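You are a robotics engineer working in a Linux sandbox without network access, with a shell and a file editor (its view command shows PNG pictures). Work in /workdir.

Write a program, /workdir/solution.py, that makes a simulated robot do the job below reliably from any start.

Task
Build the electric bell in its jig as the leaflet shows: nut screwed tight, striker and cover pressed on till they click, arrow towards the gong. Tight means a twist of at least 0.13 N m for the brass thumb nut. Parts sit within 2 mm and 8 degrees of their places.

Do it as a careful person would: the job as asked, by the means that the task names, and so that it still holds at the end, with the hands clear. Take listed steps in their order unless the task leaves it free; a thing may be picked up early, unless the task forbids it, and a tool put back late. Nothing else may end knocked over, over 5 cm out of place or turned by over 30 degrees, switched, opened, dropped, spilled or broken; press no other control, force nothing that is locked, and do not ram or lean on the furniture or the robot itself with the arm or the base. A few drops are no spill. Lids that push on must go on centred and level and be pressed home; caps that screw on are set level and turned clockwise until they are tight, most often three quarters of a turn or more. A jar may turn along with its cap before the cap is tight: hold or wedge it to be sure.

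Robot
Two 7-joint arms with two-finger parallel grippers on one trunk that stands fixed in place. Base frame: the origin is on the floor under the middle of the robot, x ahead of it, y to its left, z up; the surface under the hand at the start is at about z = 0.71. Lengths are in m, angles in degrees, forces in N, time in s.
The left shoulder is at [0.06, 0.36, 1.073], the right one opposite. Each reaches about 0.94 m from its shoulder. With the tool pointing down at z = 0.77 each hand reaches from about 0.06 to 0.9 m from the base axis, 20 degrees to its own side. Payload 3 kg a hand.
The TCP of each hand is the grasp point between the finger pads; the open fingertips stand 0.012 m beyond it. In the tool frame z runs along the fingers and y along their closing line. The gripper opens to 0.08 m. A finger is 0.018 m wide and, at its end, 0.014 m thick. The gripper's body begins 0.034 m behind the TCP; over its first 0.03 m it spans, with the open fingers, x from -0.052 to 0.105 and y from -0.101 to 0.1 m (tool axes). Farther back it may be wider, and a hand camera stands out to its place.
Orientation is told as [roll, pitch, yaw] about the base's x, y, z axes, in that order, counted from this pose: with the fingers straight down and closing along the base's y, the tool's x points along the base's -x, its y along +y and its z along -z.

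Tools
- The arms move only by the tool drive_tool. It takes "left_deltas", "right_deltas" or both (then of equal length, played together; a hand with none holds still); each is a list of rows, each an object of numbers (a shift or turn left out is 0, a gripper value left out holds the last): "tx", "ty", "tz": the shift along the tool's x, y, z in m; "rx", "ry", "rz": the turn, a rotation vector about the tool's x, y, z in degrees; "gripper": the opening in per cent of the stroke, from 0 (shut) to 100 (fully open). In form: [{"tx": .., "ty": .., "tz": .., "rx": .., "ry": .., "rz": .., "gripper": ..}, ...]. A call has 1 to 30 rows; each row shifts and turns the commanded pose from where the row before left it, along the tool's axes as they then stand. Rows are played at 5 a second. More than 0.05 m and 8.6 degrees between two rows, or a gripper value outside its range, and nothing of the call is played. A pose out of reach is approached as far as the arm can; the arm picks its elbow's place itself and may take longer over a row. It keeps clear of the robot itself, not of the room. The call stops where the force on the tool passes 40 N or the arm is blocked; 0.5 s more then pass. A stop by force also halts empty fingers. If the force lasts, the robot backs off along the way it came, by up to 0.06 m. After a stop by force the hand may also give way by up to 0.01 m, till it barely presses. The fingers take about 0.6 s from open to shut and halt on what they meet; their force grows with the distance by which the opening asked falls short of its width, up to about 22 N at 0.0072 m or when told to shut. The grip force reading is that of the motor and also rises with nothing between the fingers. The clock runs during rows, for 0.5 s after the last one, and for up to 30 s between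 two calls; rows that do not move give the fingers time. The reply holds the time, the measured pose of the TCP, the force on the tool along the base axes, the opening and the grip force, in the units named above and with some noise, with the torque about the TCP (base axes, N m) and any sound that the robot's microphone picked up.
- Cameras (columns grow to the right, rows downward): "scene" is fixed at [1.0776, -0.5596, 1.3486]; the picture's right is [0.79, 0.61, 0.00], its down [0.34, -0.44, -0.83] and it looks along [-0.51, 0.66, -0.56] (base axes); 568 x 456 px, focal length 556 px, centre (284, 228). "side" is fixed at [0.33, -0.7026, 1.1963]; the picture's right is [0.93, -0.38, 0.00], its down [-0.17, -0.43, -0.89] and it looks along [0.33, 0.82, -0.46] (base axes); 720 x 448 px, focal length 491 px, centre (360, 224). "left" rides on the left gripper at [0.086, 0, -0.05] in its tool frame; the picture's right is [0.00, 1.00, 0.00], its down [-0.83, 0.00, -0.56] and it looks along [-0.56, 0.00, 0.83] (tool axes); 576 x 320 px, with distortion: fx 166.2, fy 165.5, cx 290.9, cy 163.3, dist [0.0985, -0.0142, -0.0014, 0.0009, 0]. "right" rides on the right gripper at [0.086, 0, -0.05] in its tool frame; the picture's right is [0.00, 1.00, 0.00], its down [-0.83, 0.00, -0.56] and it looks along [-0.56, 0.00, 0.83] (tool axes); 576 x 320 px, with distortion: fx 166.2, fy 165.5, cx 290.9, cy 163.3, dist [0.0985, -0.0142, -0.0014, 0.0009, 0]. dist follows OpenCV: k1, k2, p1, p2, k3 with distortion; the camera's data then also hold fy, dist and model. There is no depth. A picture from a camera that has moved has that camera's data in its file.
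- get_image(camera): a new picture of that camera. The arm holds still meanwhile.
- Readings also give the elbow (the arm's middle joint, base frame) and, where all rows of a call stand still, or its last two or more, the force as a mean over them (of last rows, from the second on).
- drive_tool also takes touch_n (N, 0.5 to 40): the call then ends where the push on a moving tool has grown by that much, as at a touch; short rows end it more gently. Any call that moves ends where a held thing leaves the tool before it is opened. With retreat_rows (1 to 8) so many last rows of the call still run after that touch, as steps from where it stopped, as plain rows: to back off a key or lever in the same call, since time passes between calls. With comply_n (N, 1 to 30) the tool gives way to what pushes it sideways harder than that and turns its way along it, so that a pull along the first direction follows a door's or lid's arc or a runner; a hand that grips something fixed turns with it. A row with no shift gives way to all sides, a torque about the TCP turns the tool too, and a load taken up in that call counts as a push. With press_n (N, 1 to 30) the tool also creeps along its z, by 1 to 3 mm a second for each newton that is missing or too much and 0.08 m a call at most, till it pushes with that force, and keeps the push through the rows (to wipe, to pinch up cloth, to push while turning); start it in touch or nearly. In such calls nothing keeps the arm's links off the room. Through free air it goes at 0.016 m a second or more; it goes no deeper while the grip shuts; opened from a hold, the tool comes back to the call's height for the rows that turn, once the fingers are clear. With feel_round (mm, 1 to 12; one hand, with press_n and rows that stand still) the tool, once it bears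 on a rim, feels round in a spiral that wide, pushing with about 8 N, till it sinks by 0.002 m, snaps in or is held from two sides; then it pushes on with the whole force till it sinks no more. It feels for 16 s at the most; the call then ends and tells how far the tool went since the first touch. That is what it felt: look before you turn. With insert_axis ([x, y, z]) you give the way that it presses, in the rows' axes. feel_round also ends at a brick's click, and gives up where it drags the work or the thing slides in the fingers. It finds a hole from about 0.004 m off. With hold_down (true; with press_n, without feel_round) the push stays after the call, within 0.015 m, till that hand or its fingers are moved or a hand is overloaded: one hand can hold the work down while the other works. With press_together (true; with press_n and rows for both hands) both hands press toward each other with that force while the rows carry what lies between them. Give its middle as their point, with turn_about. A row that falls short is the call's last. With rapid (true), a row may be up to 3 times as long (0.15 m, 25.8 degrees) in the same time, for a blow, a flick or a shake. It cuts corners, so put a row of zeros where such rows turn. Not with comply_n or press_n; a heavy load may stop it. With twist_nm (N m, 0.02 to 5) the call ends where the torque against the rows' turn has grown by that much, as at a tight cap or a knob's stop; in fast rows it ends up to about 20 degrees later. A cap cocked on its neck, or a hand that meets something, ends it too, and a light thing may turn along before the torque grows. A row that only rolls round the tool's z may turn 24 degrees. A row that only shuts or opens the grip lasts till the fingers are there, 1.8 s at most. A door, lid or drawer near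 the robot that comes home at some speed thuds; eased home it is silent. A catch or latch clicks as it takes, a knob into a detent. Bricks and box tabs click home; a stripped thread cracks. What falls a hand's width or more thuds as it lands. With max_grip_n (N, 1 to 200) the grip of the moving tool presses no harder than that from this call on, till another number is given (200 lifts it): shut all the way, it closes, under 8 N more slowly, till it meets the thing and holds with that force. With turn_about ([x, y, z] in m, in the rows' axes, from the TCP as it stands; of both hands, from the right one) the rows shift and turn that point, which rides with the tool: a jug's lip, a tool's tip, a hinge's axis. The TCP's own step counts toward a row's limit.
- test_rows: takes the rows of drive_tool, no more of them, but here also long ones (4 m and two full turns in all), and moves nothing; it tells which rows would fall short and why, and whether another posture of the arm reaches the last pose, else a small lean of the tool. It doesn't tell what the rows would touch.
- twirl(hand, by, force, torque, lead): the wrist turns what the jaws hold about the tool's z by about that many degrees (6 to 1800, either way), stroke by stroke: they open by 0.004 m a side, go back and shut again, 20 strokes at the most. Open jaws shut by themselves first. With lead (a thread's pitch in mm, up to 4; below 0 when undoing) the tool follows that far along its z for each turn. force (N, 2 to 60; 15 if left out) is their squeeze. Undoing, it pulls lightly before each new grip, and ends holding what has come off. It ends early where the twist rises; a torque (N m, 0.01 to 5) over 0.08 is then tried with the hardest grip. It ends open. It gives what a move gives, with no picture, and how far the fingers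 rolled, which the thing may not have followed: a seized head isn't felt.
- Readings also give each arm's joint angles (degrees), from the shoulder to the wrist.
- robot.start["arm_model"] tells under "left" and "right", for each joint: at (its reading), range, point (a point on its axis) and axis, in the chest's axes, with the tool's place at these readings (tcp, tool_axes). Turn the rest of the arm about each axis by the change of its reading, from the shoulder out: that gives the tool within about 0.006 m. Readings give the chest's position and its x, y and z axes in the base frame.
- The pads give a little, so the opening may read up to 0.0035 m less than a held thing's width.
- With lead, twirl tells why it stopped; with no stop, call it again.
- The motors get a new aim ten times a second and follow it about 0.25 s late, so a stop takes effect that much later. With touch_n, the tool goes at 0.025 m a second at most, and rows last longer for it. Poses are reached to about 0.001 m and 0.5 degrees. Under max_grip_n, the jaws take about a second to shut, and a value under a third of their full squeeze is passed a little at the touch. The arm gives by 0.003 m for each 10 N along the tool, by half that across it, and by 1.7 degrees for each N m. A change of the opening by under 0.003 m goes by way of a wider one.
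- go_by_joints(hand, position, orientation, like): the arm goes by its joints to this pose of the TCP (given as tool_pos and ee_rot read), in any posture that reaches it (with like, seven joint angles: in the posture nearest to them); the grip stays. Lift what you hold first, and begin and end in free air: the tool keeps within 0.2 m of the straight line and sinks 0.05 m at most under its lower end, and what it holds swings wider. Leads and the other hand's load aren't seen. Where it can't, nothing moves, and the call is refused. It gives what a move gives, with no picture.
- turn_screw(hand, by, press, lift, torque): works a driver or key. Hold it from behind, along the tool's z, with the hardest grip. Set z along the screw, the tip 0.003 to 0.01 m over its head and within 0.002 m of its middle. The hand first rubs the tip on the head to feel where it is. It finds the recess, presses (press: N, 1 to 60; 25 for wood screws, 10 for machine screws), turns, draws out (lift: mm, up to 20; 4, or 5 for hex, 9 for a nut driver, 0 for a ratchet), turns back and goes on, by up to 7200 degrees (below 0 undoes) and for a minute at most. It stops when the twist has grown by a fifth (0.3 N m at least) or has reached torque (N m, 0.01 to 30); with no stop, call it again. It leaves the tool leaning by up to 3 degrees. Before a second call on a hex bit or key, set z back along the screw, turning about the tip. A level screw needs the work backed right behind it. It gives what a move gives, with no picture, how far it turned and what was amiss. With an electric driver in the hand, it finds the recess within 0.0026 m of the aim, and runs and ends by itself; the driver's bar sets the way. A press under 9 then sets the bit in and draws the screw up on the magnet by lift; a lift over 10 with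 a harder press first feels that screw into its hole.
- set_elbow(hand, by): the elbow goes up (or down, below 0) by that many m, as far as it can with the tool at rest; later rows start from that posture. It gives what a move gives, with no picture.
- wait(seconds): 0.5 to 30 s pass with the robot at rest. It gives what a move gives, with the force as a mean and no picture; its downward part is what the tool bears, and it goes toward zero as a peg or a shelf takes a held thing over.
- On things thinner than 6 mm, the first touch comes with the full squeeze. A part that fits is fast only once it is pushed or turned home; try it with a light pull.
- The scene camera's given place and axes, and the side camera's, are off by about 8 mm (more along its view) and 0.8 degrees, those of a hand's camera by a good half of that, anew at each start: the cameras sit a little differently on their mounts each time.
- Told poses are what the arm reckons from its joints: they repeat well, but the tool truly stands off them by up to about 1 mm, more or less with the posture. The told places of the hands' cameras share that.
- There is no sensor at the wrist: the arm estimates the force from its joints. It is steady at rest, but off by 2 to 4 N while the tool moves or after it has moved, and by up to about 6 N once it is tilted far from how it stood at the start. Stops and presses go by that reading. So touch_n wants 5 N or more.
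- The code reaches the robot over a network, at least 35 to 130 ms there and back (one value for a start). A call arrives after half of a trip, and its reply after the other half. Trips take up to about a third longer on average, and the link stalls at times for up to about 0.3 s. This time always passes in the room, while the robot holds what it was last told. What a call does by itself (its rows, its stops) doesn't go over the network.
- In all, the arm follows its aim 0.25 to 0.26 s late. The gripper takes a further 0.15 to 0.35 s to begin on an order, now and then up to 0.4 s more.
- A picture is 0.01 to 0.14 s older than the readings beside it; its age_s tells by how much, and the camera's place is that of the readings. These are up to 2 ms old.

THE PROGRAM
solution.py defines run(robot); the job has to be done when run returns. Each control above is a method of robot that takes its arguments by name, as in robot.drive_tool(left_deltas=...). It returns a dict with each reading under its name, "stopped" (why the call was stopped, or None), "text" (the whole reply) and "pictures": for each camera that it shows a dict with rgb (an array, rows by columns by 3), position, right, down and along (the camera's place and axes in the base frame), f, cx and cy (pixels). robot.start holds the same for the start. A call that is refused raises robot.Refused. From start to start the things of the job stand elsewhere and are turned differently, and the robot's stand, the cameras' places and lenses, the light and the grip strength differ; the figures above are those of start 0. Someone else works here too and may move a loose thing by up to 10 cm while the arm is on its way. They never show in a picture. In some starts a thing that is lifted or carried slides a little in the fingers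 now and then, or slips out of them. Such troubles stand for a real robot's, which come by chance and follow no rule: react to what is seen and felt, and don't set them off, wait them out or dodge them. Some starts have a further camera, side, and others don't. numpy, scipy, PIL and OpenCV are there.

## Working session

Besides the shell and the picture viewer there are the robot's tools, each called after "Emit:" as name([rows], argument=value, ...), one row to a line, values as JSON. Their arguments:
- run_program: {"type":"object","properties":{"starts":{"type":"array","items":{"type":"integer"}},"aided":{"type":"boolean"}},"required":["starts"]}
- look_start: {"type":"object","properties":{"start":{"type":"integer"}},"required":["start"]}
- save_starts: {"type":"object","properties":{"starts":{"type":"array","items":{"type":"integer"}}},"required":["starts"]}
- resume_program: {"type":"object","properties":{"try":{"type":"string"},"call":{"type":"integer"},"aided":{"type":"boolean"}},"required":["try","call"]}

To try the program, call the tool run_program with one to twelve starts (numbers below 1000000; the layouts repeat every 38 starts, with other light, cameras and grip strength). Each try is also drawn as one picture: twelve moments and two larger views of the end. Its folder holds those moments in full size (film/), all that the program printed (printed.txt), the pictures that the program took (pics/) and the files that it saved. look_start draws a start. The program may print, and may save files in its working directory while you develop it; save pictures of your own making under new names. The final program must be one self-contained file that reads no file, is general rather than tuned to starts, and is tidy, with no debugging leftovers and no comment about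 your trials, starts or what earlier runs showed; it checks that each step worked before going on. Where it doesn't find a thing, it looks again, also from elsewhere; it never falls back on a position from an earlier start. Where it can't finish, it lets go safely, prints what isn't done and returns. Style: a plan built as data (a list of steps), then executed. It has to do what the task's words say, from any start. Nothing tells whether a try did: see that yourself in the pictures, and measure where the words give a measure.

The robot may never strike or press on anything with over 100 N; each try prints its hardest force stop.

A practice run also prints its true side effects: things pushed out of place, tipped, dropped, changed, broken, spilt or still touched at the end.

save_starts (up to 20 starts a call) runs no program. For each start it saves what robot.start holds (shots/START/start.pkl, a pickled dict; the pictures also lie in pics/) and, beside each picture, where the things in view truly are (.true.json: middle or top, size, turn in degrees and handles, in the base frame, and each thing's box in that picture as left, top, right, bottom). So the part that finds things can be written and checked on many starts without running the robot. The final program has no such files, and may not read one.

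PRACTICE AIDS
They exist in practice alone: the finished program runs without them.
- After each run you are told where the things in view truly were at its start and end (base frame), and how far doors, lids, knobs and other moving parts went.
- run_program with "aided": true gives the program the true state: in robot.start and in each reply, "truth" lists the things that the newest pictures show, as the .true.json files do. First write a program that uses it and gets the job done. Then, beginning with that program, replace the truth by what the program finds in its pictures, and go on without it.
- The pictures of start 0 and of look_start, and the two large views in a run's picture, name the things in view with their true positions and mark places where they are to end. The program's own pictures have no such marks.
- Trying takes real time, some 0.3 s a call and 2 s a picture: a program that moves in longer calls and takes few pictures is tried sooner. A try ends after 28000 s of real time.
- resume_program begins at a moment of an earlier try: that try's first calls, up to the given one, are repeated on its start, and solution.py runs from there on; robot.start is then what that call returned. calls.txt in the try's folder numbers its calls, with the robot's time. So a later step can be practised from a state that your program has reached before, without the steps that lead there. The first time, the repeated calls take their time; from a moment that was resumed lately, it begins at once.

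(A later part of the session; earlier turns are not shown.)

```bash
cd /workdir && ls -la . src dev runs && wc -l src/*.py dev/*.py
```

```text
.:
total 96
drwxr-xr-x  8 agent agent  4096 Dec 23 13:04 .
drwxr-xr-x 22 root  root   4096 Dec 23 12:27 ..
drwxr-xr-x  2 agent agent  4096 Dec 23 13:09 dev
drwxr-xr-x  2 agent agent  4096 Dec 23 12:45 pics
drwxr-xr-x  7 agent agent  4096 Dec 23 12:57 runs
drwxr-xr-x 42 agent agent  4096 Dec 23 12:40 shots
-rw-r--r--  1 agent agent 34462 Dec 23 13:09 solution.py
drwxr-xr-x  2 agent agent  4096 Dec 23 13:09 src
drwxr-xr-x  3 agent agent  4096 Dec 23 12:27 start0
-rw-r--r--  1 agent agent   730 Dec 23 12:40 tab.py
-rw-r--r--  1 agent agent 19791 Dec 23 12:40 tab.txt

dev:
total 68
drwxr-xr-x 2 agent agent 4096 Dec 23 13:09 .
drwxr-xr-x 8 agent agent 4096 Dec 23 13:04 ..
-rwxr-xr-x 1 agent agent  268 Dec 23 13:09 build.sh
-rw-r--r-- 1 agent agent 2241 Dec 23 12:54 cal0.py
-rw-r--r-- 1 agent agent  462 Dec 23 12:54 cal21.pkl
-rw-r--r-- 1 agent agent  934 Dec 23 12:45 camvar.py
-rw-r--r-- 1 agent agent  719 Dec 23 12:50 mont.py
-rw-r--r-- 1 agent agent 6698 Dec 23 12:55 pfit.py
-rw-r--r-- 1 agent agent  821 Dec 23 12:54 t1.py
-rw-r--r-- 1 agent agent  491 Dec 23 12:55 t2.py
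-rw-r--r-- 1 agent agent 1045 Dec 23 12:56 t3.py
-rw-r--r-- 1 agent agent 1420 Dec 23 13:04 t4.py
-rw-r--r-- 1 agent agent 3277 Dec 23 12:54 vis0.py
-rw-r--r-- 1 agent agent 1238 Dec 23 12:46 x1.py
-rw-r--r-- 1 agent agent 2393 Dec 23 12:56 x2.py
-rw-r--r-- 1 agent agent 2344 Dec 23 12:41 xlib.py

runs:
total 28
drwxr-xr-x 7 agent agent 4096 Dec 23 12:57 .
drwxr-xr-x 8 agent agent 4096 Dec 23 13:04 ..
drwxr-xr-x 3 agent agent 4096 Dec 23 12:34 002_start1
drwxr-xr-x 4 agent agent 4096 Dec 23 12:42 004_start0
drwxr-xr-x 4 agent agent 4096 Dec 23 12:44 005_start2
drwxr-xr-x 4 agent agent 4096 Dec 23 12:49 006_start21
drwxr-xr-x 4 agent agent 4096 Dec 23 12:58 007_start0

src:
total 52
drwxr-xr-x 2 agent agent 4096 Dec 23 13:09 .
drwxr-xr-x 8 agent agent 4096 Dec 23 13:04 ..
-rw-r--r-- 1 agent agent 6979 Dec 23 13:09 a_geo.py
-rw-r--r-- 1 agent agent 4941 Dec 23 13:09 b_kit.py
-rw-r--r-- 1 agent agent 3646 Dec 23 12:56 c_kin.py
-rw-r--r-- 1 agent agent 9712 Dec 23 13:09 d_view.py
-rw-r--r-- 1 agent agent 2611 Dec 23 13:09 e_map.py
-rw-r--r-- 1 agent agent 6563 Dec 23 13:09 f_hand.py
  189 src/a_geo.py
   69 src/b_kit.py
   67 src/c_kin.py
  169 src/d_view.py
   55 src/e_map.py
  135 src/f_hand.py
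   39 dev/cal0.py
   15 dev/camvar.py
   16 dev/mont.py
   87 dev/pfit.py
   16 dev/t1.py
    8 dev/t2.py
   13 dev/t3.py
   21 dev/t4.py
   56 dev/vis0.py
   28 dev/x1.py
   34 dev/x2.py
   46 dev/xlib.py
 1063 total
```

```bash
cd /workdir && cat src/a_geo.py src/b_kit.py src/c_kin.py
```

```text
import cv2
import numpy as np
from scipy.spatial import ConvexHull
from scipy.spatial.transform import Rotation

EX, EY, EZ = np.eye(3)


# ---------------------------------------------------------------- poses (4 x 4 matrices, mm and degrees)

def pose(at=(0, 0, 0), turn=(0, 0, 0)):
    """A pose from a place and either a rotation vector or a rotation matrix."""
    turn = np.asarray(turn, float)
    out = np.eye(4)
    out[:3, :3] = turn if turn.ndim == 2 else cv2.Rodrigues(np.radians(turn))[0]
    out[:3, 3] = at
    return out


def spin(degrees):
    return pose(turn=(0, 0, degrees))


def inv(p):
    return pose(-p[:3, :3].T @ p[:3, 3], p[:3, :3].T)


def carry(p, points):
    """Points moved by a pose, or by each of a stack of poses."""
    points = np.asarray(points, float)
    if p.ndim == 2:
        return points @ p[:3, :3].T + p[:3, 3]
    return points @ p[:, :3, :3].transpose(0, 2, 1) + p[:, None, :3, 3]


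def shifted(p, by):
    return pose(by) @ p


def nudged(p, step, about):
    """A pose after a small shift and turn (six numbers) about a point."""
    return pose(about + step[:3], step[3:]) @ shifted(p, -about)


def rotvec(p):
    return Rotation.from_matrix(p[:3, :3]).as_rotvec(degrees=True)


def norm(v):
    return np.linalg.norm(v, axis=-1)


def unit(v):
    v = np.asarray(v, float)
    return v / np.maximum(norm(v), 1e-9)[..., None]


def angle(a, b):
    return np.degrees(np.arccos(np.clip(unit(a) @ unit(b), -1, 1)))


def apart(a, b):
    """Distance and angle between two poses."""
    return norm(a[:3, 3] - b[:3, 3]), norm(rotvec(inv(a) @ b))


def swing(a, b):
    """The least turn that takes direction a to direction b."""
    axis = np.cross(a, b)
    if norm(axis) < 1e-6:
        axis = np.cross(a, [0.6, 0.8, 0.01])
    return pose(turn=unit(axis) * angle(a, b))


# ---------------------------------------------------------------- shapes made of convex solids

STANDS_OUT = {'print': 1, 'hole': -1, 'pad': -1}      # materials that are always lighter or darker than their surround


class Solid:
    """The convex hull of some corners, of one material."""

    def __init__(self, material, corners):
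        self.material = material
        self.corners = np.asarray(corners, float)
        self.hull = ConvexHull(self.corners)
        self.planes = np.unique(self.hull.equations.round(5), axis=0)
        self.middle = self.corners.mean(0)
        self.radius = norm(self.corners - self.middle).max()

    def moved(self, p):
        return Solid(self.material, carry(p, self.corners))

    def gap(self, points):
        """How far the points lie outside (a lower bound), below 0 inside."""
        return (points @ self.planes[:, :3].T + self.planes[:, 3]).max(-1)

    def blocks(self, points, eye):
        """Which of the points this solid hides from the eye."""
        here = points @ self.planes[:, :3].T + self.planes[:, 3] + 0.02
        there = self.planes[:, :3] @ eye + self.planes[:, 3] + 0.02
        with np.errstate(divide='ignore', invalid='ignore'):
            cross = here / (here - there)
        enter = np.where(here > 0, np.where(there < 0, cross, 2), 0).max(1)
        leave = np.where((there > 0) & (here <= 0), cross, 1).min(1)
        return enter < leave


def box(material, xs, ys, zs):
    return Solid(material, [(x, y, z) for x in xs for y in ys for z in zs])


def lathe(material, profile, at=(0, 0), sides=24):
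    """A round solid about a vertical axis, from (radius, height) pairs."""
    turns = np.arange(sides) * 2 * np.pi / sides
    return Solid(material, [(at[0] + r * np.cos(t), at[1] + r * np.sin(t), z) for r, z in profile for t in turns])


def prism(material, outline, zs):
    return Solid(material, [(x, y, z) for x, y in outline for z in zs])


def mirrored(solid):
    """A solid and its mirror image in y."""
    return [solid, Solid(solid.material, solid.corners * (1, -1, 1))]


def skin(solids, spacing):
    """Points spread evenly over the outside of some solids, with their normals and materials."""
    chance = np.random.default_rng(0)
    points, normals, materials = [], [], []
    for solid in solids:
        faces = solid.corners[solid.hull.simplices]
        areas = norm(np.cross(faces[:, 1] - faces[:, 0], faces[:, 2] - faces[:, 0])) / 2
        count = max(4, round(areas.sum() / spacing ** 2))
        picks = np.searchsorted(np.cumsum(areas), (np.arange(count) + 0.5) / count * areas.sum())
        points.append((faces[picks] * chance.dirichlet((1, 1, 1), count)[:, :, None]).sum(1))
        normals.append(solid.hull.equations[picks, :3])
        materials += [solid.material] * count
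    points, normals = np.vstack(points), np.vstack(normals)
    outside = np.min([s.gap(points + 0.01 * normals) for s in solids], 0) > 0
    return points[outside], normals[outside], np.array(materials)[outside]


def hidden(solids, points, eye):
    out = np.zeros(len(points), bool)
    rays = unit(points - eye)
    for solid in solids:
        to = solid.middle - eye
        near = ~out & (to @ to - (rays @ to) ** 2 < solid.radius ** 2)
        if near.any():
            out[near] = solid.blocks(points[near], eye)
    return out


class Shape:
    """Solids, with points spread along their edges."""

    def __init__(self, solids, spacing=1.2):
        self.solids = solids
        rows = []
        for solid in solids:
            hull = solid.hull
            thick = -solid.gap(solid.middle) > 0.1
            for face, others in enumerate(hull.neighbors):
                for k, other in enumerate(others):
                    first, second = hull.equations[[face, other], :3]
                    if other < face or first @ second > 0.9999:
                        continue
                    a, b = solid.corners[np.delete(hull.simplices[face], k)]
                    count = max(1, round(norm(b - a) / spacing))
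                    rest = np.r_[(b - a) / count, first, second, thick and first @ second < 0.55,
                                 STANDS_OUT.get(solid.material, 0)]
                    rows += [np.r_[a + (b - a) * (i + 0.5) / count, rest] for i in range(count)]
        rows = np.array(rows)
        rows = rows[np.min([s.gap(rows[:, :3]) for s in solids], 0) > -0.02]
        self.points, self.steps, self.first, self.second = np.split(rows[:, :12], 4, axis=1)
        self.sharp, self.sign = rows[:, 12] > 0, rows[:, 13]
        self.corners = np.vstack([s.corners for s in solids])
        self.middle = (self.corners.min(0) + self.corners.max(0)) / 2
        self.radius = norm(self.corners - self.middle).max()

    def edges(self, eye):
        """Numbers of the edge points that show from an eye, and which of these are outline rather than crease."""
        to = eye - self.points
        a, b = (to * self.first).sum(1) > 0, (to * self.second).sum(1) > 0
        ids = np.flatnonzero((a != b) | (a & b & self.sharp))
        ids = ids[~hidden(self.solids, self.points[ids], eye)]
        return ids, (a != b)[ids]
# ---------------------------------------------------------------- the kit, the bench and the hand
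# The jig's frame has its origin under the middle of the bell's base, on top of the board;
# x runs towards the gong, y away from the robot. A part's frame lies parallel to it once the part is built in.

BENCH_Z = -15
STUD_X, YOKE_X, PILLAR_X, COVER_X = 36, -29.3, -56.3, -39.3
TIP = 11.85


def rounded(a, b, r):
    return [(i * (a - r + r * np.cos(t)), j * (b - r + r * np.sin(t)))
            for i in (1, -1) for j in (1, -1) for t in np.radians([0, 22.5, 45, 67.5, 90])]


def dot(material, radius, z, at=(0, 0)):
    return lathe(material, [(radius, z - 0.06), (radius, z + 0.06)], at, 16)


def rim(material, outer, inner, zs):
    """A rectangular frame, as four mitred bars."""
    (a, b), (c, d) = outer, inner
    return (mirrored(prism(material, [(-a, b), (a, b), (c, d), (-c, d)], zs))
            + [prism(material, [(s * a, -b), (s * a, b), (s * c, d), (s * c, -d)], zs) for s in (1, -1)])


BOARD = [box('board', (-250, 250), (-100, 100), (BENCH_Z, 0))]
FITTINGS = (rim('white', (83.7, 48.7), (75.5, 40.5), (0, 6.5))
            + [box('white', (-35, 35), (-93, -81), (0, 0.1)), box('white', (-208, -192), (-6, 42), (0, 13))]
            + [lathe('steel', [(3, 0), (3, 2), (1.5, 4)], at, 8) for at in ((-203, -52), (-136, -52), (224, -52), (224, 45))])
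PILLAR = [box('black', (PILLAR_X - 6, PILLAR_X + 6), (-15.7, 15.7), (8, 38))]
BASE = ([box('black', (-75, 75), (-40, 40), (0, 8)),
         lathe('steel', [(3.75, 8), (3.75, 26)], (STUD_X, 0), 12), lathe('steel', [(2.5, 26), (2.5, 38)], (STUD_X, 0), 12)]
        + PILLAR + mirrored(lathe('steel', [(1.8, 38), (1.8, 44.5)], (PILLAR_X, 9), 12))
        + mirrored(lathe('brass', [(3.6, 8), (3.6, 11.2)], (66, 31), 12))
        + mirrored(box('black', (YOKE_X - 9.5, YOKE_X + 9.5), (10, 26.5), (8, 12))))
FURNITURE = [Solid('card', [(x, y, z) for x in (-720, -262) for y, z in ((-118, BENCH_Z), (-118, 5), (60, 255), (108, 255), (108, BENCH_Z))]),
             box('card', (-510, -272), (125, 420), (BENCH_Z, 128)),
             box('machine', (-270, 300), (250, 700), (BENCH_Z, 80)),
             box('machine', (-340, 300), (335, 700), (BENCH_Z, 245)),
             box('machine', (-700, -300), (345, 700), (BENCH_Z, 480)),
             box('machine', (-340, 300), (520, 700), (BENCH_Z, 480))]
LANDMARKS = Shape(rim('print', (83.8, 48.8), (76.9, 41.55), (6.5, 6.6)) + [box('board', (-250, 250), (-100, 100), (-0.1, 0))], 3)

YOKE = ([box('steel', (-5.85, 5.85), (-22.9, 22.9), (0, 8))]
        + mirrored(Solid('iron', [(i * r, 15 + j * r, z) for i in (1, -1) for j in (1, -1)
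                                  for r, z in ((3.5, 8), (3.5, 27.3), (2.8, 28.8))])))
COIL = [prism('black', rounded(12.8, 11.9, 7.5), (0, 1.5)), prism('black', rounded(12.8, 11.9, 7.5), (17.5, 19)),
        prism('copper', rounded(10.5, 9.8, 7), (1.5, 17.5)), box('label', (-11.8, 11.8), (-5.5, 5.5), (19, 19.04)),
        box('hole', (-3.8, 3.8), (-3.8, 3.8), (18.94, 19.1)), box('hole', (-3.8, 3.8), (-3.8, 3.8), (-0.06, 0.06))]
SPACER = [lathe('white', [(9, 0), (9, 18)]), dot('bore', 4.3, 0), dot('bore', 4.3, 18)]
GONG = [lathe('chrome', [(29, 0), (29, 7), (27, 11), (19, 14.5), (10, 16.5), (5, 17)], sides=36), dot('hole', 3.7, 17)]
NUT = [lathe('brass', [(10, 0), (10, 11), (8, 13.5)]), dot('hole', 3, 0)]
STRIKER = ([box('brass', (-6, 6), (-16, 16), (0, 11.6)), box('steel', (6, 15.3), (-7.1, 7.1), (2.2, 2.6)),
            box('steel', (15.3, 39.3), (-21, 21), (1.9, 3.6)), box('steel', (39.3, 71), (-0.6, 0.6), (3, 4.2)),
            lathe('brass', [(3.3 * np.cos(t), 3.3 * np.sin(t) - 7.3) for t in np.radians([-72, -36, 0, 36, 72])], (71, 0), 12)]
           + mirrored(dot('hole', 2.3, 11.6, (0, 9))) + mirrored(dot('hole', 2.3, 0, (0, 9))))
COVER = [box('red', (-28.9, 28.9), (-34.4, 34.4), (0, 47)), box('print', (-21, 5), (-6.8, 6.8), (47, 47.06)),
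         prism('print', [(11.9, 8.3), (11.9, -8.3), (24.4, 0)], (47, 47.06)), box('slot', (28.9, 28.96), (-3.6, 3.6), (0, 36.4))]
TAPE = [prism('tape', [(r * np.cos(t), r * np.sin(t)) for r in (38, 46) for t in np.radians([a, a + 15])], (0, 8))
        for a in range(0, 360, 15)]

PALM = [Solid('hand', [(i * x, j * y, z) for i in (1, -1) for j in (1, -1)
                       for x, y, z in ((15, 92, -34), (20, 101, -45), (24, 101, -110), (32, 30, -75), (32, 30, -110))]),
        box('hand', (-52, -30), (-16, 16), (-84, -41)),
        Solid('hand', [(x, y, z) for y in (-17, 17) for x, z in ((86, -41), (109, -64), (87, -86), (65, -58), (28, -95))]),
        lathe('hand', [(46, -95), (46, -160)], sides=12), box('hand', (-55, 55), (-95, 95), (-150, -110))]
FINGER = [box('hand', (-9, 9), (0, 14.5), (-6.5, TIP)),
          Solid('hand', [(i * x, y, z) for i in (1, -1) for x, y, z in ((9, 9, -6.5), (9, 17, -6.5), (11, 10, -34), (11, 27, -34))])]
PADS = Shape(mirrored(box('pad', (-8.75, 8.75), (40, 50), (-6.4, TIP))))
# ---------------------------------------------------------------- arm kinematics

DOWN = pose(turn=(0, 180, 0))


def tool_pose(reading, side):
    turn = Rotation.from_euler('xyz', reading[side + '_ee_rot'], degrees=True).as_matrix()
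    return pose(1000 * np.array(reading[side + '_tool_pos']), turn) @ DOWN


class Chain:
    """One arm's joints, for whole stacks of postures at once."""

    def __init__(self, start, side):
        model = start['arm_model'][side]
        chest = pose(1000 * np.array(start['chest position']), np.array(start['chest axes']).T)
        self.zero = np.array(model['at'])
        self.low, self.high = np.array(model['range']).T
        self.points = carry(chest, 1000 * np.array(model['point']))
        self.axes = unit(np.array(model['axis']) @ chest[:3, :3].T)
        self.tool = tool_pose(start, side)

    def forward(self, joints):
        """Tool poses, joint places and joint axes."""
        count = len(joints)
        turn, shift = np.tile(np.eye(3), (count, 1, 1)), np.zeros((count, 3))
        points, axes = [], []
        for point, axis, change in zip(self.points, self.axes, (joints - self.zero).T):
            points.append(turn @ point + shift)
            axes.append(turn @ axis)
            turn = turn @ Rotation.from_rotvec(change[:, None] * axis, degrees=True).as_matrix()
            shift = points[-1] - turn @ point
        frames = np.tile(np.eye(4), (count, 1, 1))
        frames[:, :3, :3], frames[:, :3, 3] = turn, shift
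        return frames @ self.tool, np.stack(points, 1), np.stack(axes, 1)

    def solve(self, goals, seeds=None, rounds=24):
        """Elbow-up postures for tool poses, and their room to the joint limits (below 0: out of reach)."""
        if seeds is None:
            ahead = goals[:, :3, 3] - 150 * goals[:, :3, 2] - self.points[0]
            joints = np.tile([0., 25, 0, 110, 0, 45, 0], (len(goals), 1))
            joints[:, 0] = np.degrees(np.arctan2(ahead[:, 1], ahead[:, 0])) * self.axes[0, 2]
            tools, _, axes = self.forward(joints)
            twist = Rotation.from_matrix(goals[:, :3, :3] @ tools[:, :3, :3].transpose(0, 2, 1)).as_quat()
            roll = 2 * np.degrees(np.arctan2((twist[:, :3] * axes[:, 6]).sum(1), twist[:, 3]))
            middle = (self.low[6] + self.high[6]) / 2
            joints[:, 6] = (roll - middle + 180) % 360 - 180 + middle
        else:
            joints = np.array(seeds, float)
        for turn in range(rounds):
            tools, points, axes = self.forward(joints)
            twist = Rotation.from_matrix(goals[:, :3, :3] @ tools[:, :3, :3].transpose(0, 2, 1)).as_rotvec()
            miss = np.c_[(goals - tools)[:, :3, 3] / 300, twist]
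            rates = np.concatenate([np.cross(axes, tools[:, None, :3, 3] - points) / 300, axes], 2)
            wish = np.zeros_like(joints)
            if turn < rounds - 5:
                wish[:, 2] = -0.3 * joints[:, 2]
                wish += np.maximum(self.low + 25 - joints, 0) - np.maximum(joints - self.high + 25, 0)
            wish = np.radians(wish)[:, :, None]
            square = rates.transpose(0, 2, 1) @ rates + 1e-3 * np.eye(6)
            step = wish + rates @ np.linalg.solve(square, miss[:, :, None] - rates.transpose(0, 2, 1) @ wish)
            step = np.degrees(step[:, :, 0])
            joints = joints + step / np.maximum(1, np.abs(step).max(1, keepdims=True) / 20)
            joints = np.clip(joints, self.low, self.high)
        room = np.minimum(joints - self.low, self.high - joints)
        room[:, 3] = np.minimum(joints[:, 3] - 30, room[:, 3])
        return joints, np.where(norm(miss) < 0.005, room.min(1), -1)
```

```bash
cd /workdir && cat src/d_view.py src/e_map.py src/f_hand.py
```

```text
# ---------------------------------------------------------------- pictures, and fitting shapes to their edges

def sample(image, pixels, method=cv2.INTER_LINEAR):
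    pixels = pixels.astype(np.float32)
    return cv2.remap(image, pixels[..., 0], pixels[..., 1], method, borderMode=cv2.BORDER_REPLICATE)


def camera_pose(picture):
    axes = Rotation.from_matrix(np.c_[picture['right'], picture['down'], picture['along']])
    return pose(1000 * np.array(picture['position']), axes.as_matrix())


class View:
    """A hand camera's picture; 'told' is the tool's pose in the robot's frame."""

    def __init__(self, picture, told, opening):
        self.rgb, self.told, self.opening = picture['rgb'], told, opening
        self.size = np.array(self.rgb.shape[1::-1])
        self.focal = np.array([picture['f'], picture.get('fy', picture['f'])])
        self.centre = np.array([picture['cx'], picture['cy']]) - 0.25
        self.lens = np.array(picture.get('dist', np.zeros(5)), float)
        smooth = cv2.GaussianBlur(self.rgb.astype(np.float32), (0, 0), 0.6)
        self.slopes = [cv2.Sobel(smooth, cv2.CV_32F, 1 - k, k, scale=1 / 8) for k in (0, 1)]
        self.hand = PALM[:1] + [s for f in FINGER for s in mirrored(f.moved(pose((0, opening / 2, 0))))]
        self.put(np.eye(4), inv(told) @ camera_pose(picture))

    def put(self, tool, mount):
        """Say where the tool was in the frame that things are fitted in, and the camera on the tool."""
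        self.tool, self.mount = tool, mount
        self.eye, self.back = (tool @ mount)[:3, 3], inv(tool @ mount)

    def project(self, points):
        local = points @ self.back[:3, :3].T + self.back[:3, 3]
        depth = np.maximum(local[..., 2], 1)
        x, y = local[..., 0] / depth, local[..., 1] / depth
        square = np.minimum(x * x + y * y, 5)
        k1, k2, p1, p2 = self.lens[:4]
        bend = 1 + square * (k1 + square * k2)
        return np.stack([x * bend + 2 * p1 * x * y + p2 * (square + 2 * x * x),
                         y * bend + 2 * p2 * x * y + p1 * (square + 2 * y * y)], -1) * self.focal + self.centre

    def shows(self, points, others=()):
        """Which points are in the picture and behind neither the hand nor other solids."""
        pixels, to_tool = self.project(points), inv(self.tool)
        ok = (pixels > 3).all(1) & (pixels < self.size - 4).all(1) & (carry(self.back, points)[:, 2] > 15)
        ok[ok] = ~hidden(self.hand, carry(to_tool, points[ok]), self.mount[:3, 3])
        ok[ok] = ~hidden(others, points[ok], self.eye)
        return ok

    def match(self, points, steps, outward, reach):
        """Look across model edges for the picture's edges.

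        'outward' points to the darker side where that is known, else it is 0. Gives each edge's
        offset in pixels, how that changes as the point moves, its contrast and its length."""
        pixels = self.project(points)
        rates = np.stack([self.project(points + 0.01 * axis) - pixels for axis in np.eye(3)], 2) / 0.01
        along = (rates @ steps[:, :, None])[:, :, 0]
        across = unit(along[:, ::-1] * (-1, 1))
        pull = (across[:, None] @ rates)[:, 0]
        darker = np.sign((pull * outward).sum(1))[:, None]
        offsets = np.arange(-reach - 0.5, reach + 0.6, 0.5)
        probes = pixels[:, None] + offsets[:, None] * across[:, None]
        slope = sum(sample(self.slopes[k], probes, cv2.INTER_CUBIC) * across[:, k, None, None] for k in (0, 1))
        strength = np.where(darker == 0, norm(slope) / 3 ** 0.5, np.maximum(-darker * slope.mean(2), 0))
        inner = strength[:, 1:-1]
        peaks = inner * (inner >= strength[:, :-2]) * (inner > strength[:, 2:])
        best, rows = (peaks * np.exp(-0.8 * (offsets[1:-1] / reach) ** 2)).argmax(1), np.arange(len(points))
        before, top, after = (strength[rows, best + k] for k in range(3))
        fine = np.clip(0.5 * (before - after) / np.minimum(before - 2 * top + after, -1e-6), -1, 1)
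        return -(offsets[best + 1] + 0.5 * fine), pull, peaks[rows, best], norm(along)


def edge_terms(view, shape, at, reach, about, others=(), keep=None):
    """Normal equations for moving a shape onto its edges in one view, and the edge length found and expected."""
    ids, outline = shape.edges(carry(inv(at), view.eye))
    points = carry(at, shape.points[ids])
    ok = view.shows(points, others) if keep is None else keep[ids]
    if ok.sum() < 3:
        return np.zeros((6, 6)), np.zeros(6), 0, 0
    ids, outline, points = ids[ok], outline[ok], points[ok]
    outward = (shape.first[ids] + shape.second[ids]) * (shape.sign[ids] * outline)[:, None]
    offset, pull, contrast, length = view.match(points, shape.steps[ids] @ at[:3, :3].T, outward @ at[:3, :3].T, reach)
    trust = np.clip((contrast - 0.8) / 6, 0, 1) / (1 + (offset / max(reach / 3, 0.45)) ** 2)
    weight = trust * np.minimum(length, 2) / 0.8
    rows = np.c_[pull, np.radians(np.cross(points - about, pull))]
    return rows.T @ (rows * weight[:, None]), rows.T @ (weight * offset), trust @ length, length.sum()


def refine(shape, at, views, reaches=(3, 2, 1.5, 1.5), doubt=(10,) * 3 + (20,) * 3, others=()):
    """Fit a shape's pose to its edges. Gives the pose and the share of its edges that were found."""
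    start, prior = at, np.diag(1 / np.square(doubt))
    for reach in reaches:
        about = carry(at, shape.middle)
        square, slope, found, expected = (sum(t) for t in zip(*(edge_terms(v, shape, at, reach, about, others) for v in views)))
        moved = np.r_[about - carry(start, shape.middle), rotvec(at @ inv(start))]
        at = nudged(at, -np.linalg.solve(square + prior + np.diag([0.3] * 3 + [0.03] * 3), slope + prior @ moved), about)
    return at, found / max(expected, 20)


def twist_in(frame, about):
    """Matrix that turns a small shift and turn about a frame's origin, in its axes, into one about a point outside."""
    turn, lever = frame[:3, :3], np.radians(about - frame[:3, 3])
    return np.block([[turn, np.cross(turn.T, lever).T], [np.zeros((3, 3)), turn]])


def find_pads(views, mount):
    """Where the camera sits on the tool, roughly, from the dark pads of the open fingers."""
    view = views[0]
    view.put(np.eye(4), mount)
    ids, outline = PADS.edges(view.eye)
    ids = ids[outline & PAD_EDGES[ids]]
    points = PADS.points[ids]
    outward = view.project(points + 0.1 * (PADS.first[ids] + PADS.second[ids])) - view.project(points)
    along = unit(view.project(points + 0.1 * PADS.steps[ids]) - view.project(points))
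    outward = unit(outward - along * (outward * along).sum(1, keepdims=True))
    shifts = np.mgrid[-11:11.1:0.8, -11:11.1:0.8, -11:11.1:0.8].reshape(3, -1).T
    pixels = view.project(points - shifts[:, None])
    slopes = [np.median([v.slopes[k].mean(2) for v in views], 0) for k in (0, 1)]
    rise = sum(sample(slopes[k], pixels) * outward[:, k] for k in (0, 1))
    return shifted(mount, shifts[np.clip(rise, -5, 5).sum(1).argmax()])


PAD_EDGES = np.abs(PADS.points[:, 1]) > 42
PLAY = np.diag([0.3 ** 2] * 3 + [0.06 ** 2] * 3)       # how far a told pose may be off, mm and degrees squared


def calibrate(views, jig, mount, reaches, pads=1.0):
    """Fit the jig's pose in one arm's told frame, and its camera's pose on the tool, to the jig's edges and the pads."""
    first = mount
    for reach in reaches:
        square = np.diag([1e-3] * 3 + [30, 30, 1e-2] + [1e-2] * 3 + [2] * 3)
        slope = square @ np.r_[0, 0, 0, rotvec(jig @ spin(90)) @ jig[:3, :3] * (1, 1, 0), (inv(first) @ mount)[:3, 3], rotvec(inv(first) @ mount)]
        found = expected = 0
        for view in views:
            view.put(np.eye(4), mount)
            terms = edge_terms(view, PADS, np.eye(4), min(reach, 2), view.eye, keep=PAD_EDGES)
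            rows = np.c_[np.zeros((6, 6)), -twist_in(mount, view.eye)]
            square += rows.T @ terms[0] @ rows * pads / len(views)
            slope += rows.T @ terms[1] * pads / len(views)
            view.put(inv(jig) @ view.told, mount)
            terms = edge_terms(view, LANDMARKS, np.eye(4), reach, view.eye, PILLAR)
            slack = np.linalg.inv(np.eye(6) + terms[0] @ PLAY)
            rows = np.c_[twist_in(np.eye(4), view.eye), -twist_in(view.tool @ mount, view.eye)]
            square += rows.T @ slack @ terms[0] @ rows
            slope += rows.T @ slack @ terms[1]
            found, expected = found + terms[2], expected + terms[3]
        step = -np.linalg.solve(square, slope)
        jig, mount = jig @ pose(step[:3], step[3:6]), mount @ pose(step[6:9], step[9:])
    for view in views:
        view.put(inv(jig) @ view.told, mount)
    return jig, mount, found / max(expected, 1)


def find_jig(view):
    """The jig's rough pose in the robot's frame, by its white frame round the black base, and how well that matches."""
    view.put(view.told, view.mount)
    x, y = np.meshgrid(np.arange(200., 900, 2), np.arange(-450., 400, 2))
    grey = np.sqrt(sample(view.rgb, view.project(np.stack([x, y, np.full_like(x, 732)], -1))).astype(np.float32).min(2))
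    u, v = np.meshgrid(np.arange(-110., 111, 2), np.arange(-110., 111, 2))
    best = 0, None
    for turn in range(-120, -59, 3):
        local = np.abs(carry(spin(-turn), np.stack([u, v, 0 * u], -1)))
        outside = np.maximum(local[..., 0] - 80, local[..., 1] - 45)
        pattern = np.select([outside < -4, outside < 4, outside < 14], [-0.25, 1, -0.2], 0).astype(np.float32)
        scores = cv2.matchTemplate(grey, cv2.GaussianBlur(pattern, (0, 0), 1), cv2.TM_CCOEFF_NORMED)
        _, score, _, (column, row) = cv2.minMaxLoc(scores)
        if score > best[0]:
            best = score, pose((x[0, column + 55], y[row + 55, 0], 725), (0, 0, turn))
    return best
# ---------------------------------------------------------------- what stands where, for keeping clear

MAP_LOW, MAP_SIZE = np.array([-750, -450]), np.array([1500, 1150])


def stamp(heights, solids):
    """Raise a height map (one cell a millimetre) to the tops of some solids."""
    for solid in solids:
        low = np.clip(np.floor(solid.corners[:, :2].min(0) - MAP_LOW), 0, MAP_SIZE - 1).astype(int)
        high = np.clip(np.ceil(solid.corners[:, :2].max(0) - MAP_LOW), 0, MAP_SIZE - 1).astype(int) + 1
        x, y = np.ogrid[low[0]:high[0], low[1]:high[1]]
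        top, bottom = np.inf, -np.inf
        for a, b, c, d in solid.planes:
            level = -(a * (x + MAP_LOW[0]) + b * (y + MAP_LOW[1]) + d) / (c if abs(c) > 1e-6 else 1e-6)
            top, bottom = (np.minimum(top, level), bottom) if c > -1e-6 else (top, np.maximum(bottom, level))
        patch = heights[low[0]:high[0], low[1]:high[1]]
        patch[:] = np.where(top >= bottom, np.maximum(patch, top), patch)
    return heights


def height(heights, points):
    cells = np.clip(np.rint(points[..., :2] - MAP_LOW).astype(int), 0, MAP_SIZE - 1)
    return heights[cells[..., 0], cells[..., 1]]


def outer_points(solids, spacing):
    shape = Shape(solids, spacing)
    return np.vstack([shape.corners, shape.points, skin(solids, spacing)[0]])


GROUND = stamp(np.full(MAP_SIZE, BENCH_Z, np.float32), BOARD + FITTINGS + BASE)
ROOM = stamp(GROUND.copy(), FURNITURE)
PALM_POINTS = outer_points(PALM, 14)
FINGER_POINTS = np.vstack([outer_points(FINGER[:1], 3.5), outer_points(FINGER[1:], 6)])


class Clutter:
    """The room with some loose things in it."""

    def __init__(self, solids):
        self.heights = stamp(ROOM.copy(), solids)
        self.grown = {}

    def room(self, points, margin):
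        """The least height of some points over whatever lies within a margin of them."""
        if margin not in self.grown:
            form = cv2.MORPH_ELLIPSE if margin < 12 else cv2.MORPH_RECT
            self.grown[margin] = cv2.dilate(self.heights, cv2.getStructuringElement(form, (2 * margin + 1,) * 2))
        return (points[..., 2] - height(self.grown[margin], points)).min(-1)

    def hand_room(self, tools, opening, margin, load=None):
        """The least height of the hand, and of the points it carries, over things near it, for each tool pose."""
        finger = FINGER_POINTS + (0, opening / 2, 0)
        small = np.vstack([finger, finger * (1, -1, 1)] + ([] if load is None else [load]))
        return np.minimum(self.room(carry(tools, small), margin), self.room(carry(tools, PALM_POINTS), margin + 6) - 1)
# ---------------------------------------------------------------- one hand

class Setback(Exception):
    """Something did not go as planned; the step starts over."""


def between(a, b, millimetres, degrees):
    """Poses on the straight way from a to b, b included."""
    distance, turn = apart(a, b)
    count = max(1, int(np.ceil(max(distance / millimetres, turn / degrees))))
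    shift, turn = b[:3, 3] - a[:3, 3], rotvec(b @ inv(a))
    return [nudged(a, np.r_[shift, turn] * k / count, a[:3, 3]) for k in range(1, count + 1)]


class Hand:
    """One arm with its gripper and camera. Poses are in the jig's frame, as this arm reckons it."""

    def __init__(self, robot, side):
        self.robot, self.side = robot, side
        self.chain = Chain(robot.start, side)
        self.reading = robot.start
        self.aim = tool_pose(robot.start, side)
        self.mount = inv(self.aim) @ camera_pose(robot.start['pictures'][side])
        self.jig = np.eye(4)
        self.load = None                                  # points of what it carries, in the tool's frame

    @property
    def tool(self):
        return inv(self.jig) @ tool_pose(self.reading, self.side)

    @property
    def goal(self):
        return inv(self.jig) @ self.aim

    @property
    def opening(self):
        return 1000 * self.reading[self.side + '_gripper_width']

    @property
    def joints(self):
        return np.array(self.reading[self.side + '_joint angles'])

    @property
    def force(self):
        return np.array(self.reading[self.side + '_wrist_force'])

    def call(self, control, **arguments):
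        """Use a control after which the commanded pose is no longer known."""
        self.reading = getattr(self.robot, control)(hand=self.side, **arguments)
        self.aim = tool_pose(self.reading, self.side)
        return self.reading

    def drive(self, poses, opening=None, **options):
        """Play one row for each pose. Gives the reason for a stop, if there was one."""
        for first in range(0, len(poses), 30):
            rows = []
            for target in poses[first:first + 30]:
                step, self.aim = inv(self.aim) @ self.jig @ target, self.jig @ target
                rows.append(dict(zip(('tx', 'ty', 'tz', 'rx', 'ry', 'rz'), np.r_[step[:3, 3] / 1000, rotvec(step)].tolist())))
            if opening is not None:
                rows[0]['gripper'] = float(np.clip(opening / 0.8, 0, 100))
            self.reading = self.robot.drive_tool(**{self.side + '_deltas': rows}, **options)
            if self.reading['stopped'] or 'press_n' in options or 'comply_n' in options:
                self.aim = tool_pose(self.reading, self.side)
            if self.reading['stopped']:
                return self.reading['stopped']
        return None

    def move(self, target, pace=40, **options):
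        return self.drive(between(self.goal, target, pace, 8), **options)

    def grip(self, opening, **options):
        return self.drive([self.goal], opening, **options)

    def trim(self, target, within=0.25):
        """Come to a pose more exactly than a plain move does."""
        for _ in range(3):
            miss = target[:3, 3] - self.tool[:3, 3]
            if norm(miss[:2]) < within and abs(miss[2]) < 2 * within or norm(miss) > 3:
                return
            self.drive([shifted(self.goal, 0.8 * miss)])

    def look(self):
        self.reading = self.robot.wait(seconds=0.5)
        picture = self.robot.get_image(camera=self.side)['pictures'][self.side]
        view = View(picture, tool_pose(self.reading, self.side), self.opening)
        view.put(self.tool, self.mount)
        return view

    def postures(self, tools, clutter, seeds=None):
        """Postures for tool poses, and their room to the joint limits; below 0 where the arm can't be."""
        joints, room = self.chain.solve(self.jig @ tools, seeds)
        points = carry(inv(self.jig), self.chain.forward(joints)[1].reshape(-1, 3)).reshape(-1, 7, 3)
        elbow, wrist, flange = points[:, 3], points[:, 4], points[:, 6] - 70 * tools[:, :3, 2]
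        links = np.stack([elbow + (wrist - elbow) * s for s in (0, 0.3, 0.6, 0.8, 1)] + [flange, flange - 70 * tools[:, :3, 2]], 1)
        return joints, np.where(clutter.room(links, 62) > 62, room, -1)

    def route(self, target, clutter):
        """A clear way to a pose: straight if that is free, else by way of a greater height."""
        start = self.goal
        for lift in (None, 30, 70, 130, 200, 300):
            ends = [start, target]
            if lift is not None:
                level = min(max(start[2, 3], target[2, 3], min(start[2, 3], target[2, 3]) + lift), 400)
                ends = [shifted(end, (0, 0, level - end[2, 3])) for end in ends]
            joints, room = self.postures(np.array(ends), clutter)
            joints[0] = self.chain.solve(self.jig @ ends[0][None], self.joints[None])[0][0]
            count = int(max(apart(*ends)[0] / 30, np.abs(joints[1] - joints[0]).max() / 6)) + 1
            share = np.linspace(0, 1, count + 1)[1:, None]
            seeds = joints[0] + (joints[1] - joints[0]) * share
            across = inv(self.jig) @ self.chain.forward(seeds)[0]
            across[:, :3, 3] = ends[0][:3, 3] + (ends[1] - ends[0])[:3, 3] * share
            across[-1] = ends[1]
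            if room[1] < 0 or self.postures(across, clutter, seeds)[1].min() < 0:
                continue
            fine = np.array([p for a, b in zip([ends[0], *across], across) for p in between(a, b, 10, 4)])
            down = np.array(between(ends[1], target, 10, 4))
            if (clutter.hand_room(fine, self.opening, 8, self.load).min() > 6
                    and clutter.hand_room(down, self.opening, 2, self.load).min() > 0):
                corners = [start, ends[0], *across, target]
                return [p for a, b in zip(corners, corners[1:]) if max(apart(a, b)) > 0.01 for p in between(a, b, 45, 8.4)]
        return None

    def travel(self, target, clutter, **options):
        way = self.route(target, clutter)
        if way is None:
            raise Setback('no clear way for the %s hand' % self.side)
        stop = self.drive(way, **options)
        if stop:
            raise Setback(stop)

    def facing(self, spot, heading, lean, distance):
        """The tool pose that has the camera look at a spot, heading that way and leaning that far from straight down."""
        camera = spin(heading - 90) @ pose(turn=(180 + lean, 0, 0)) @ spin(180)
        return pose(spot) @ camera @ pose((0, 0, -distance)) @ inv(self.mount)
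```

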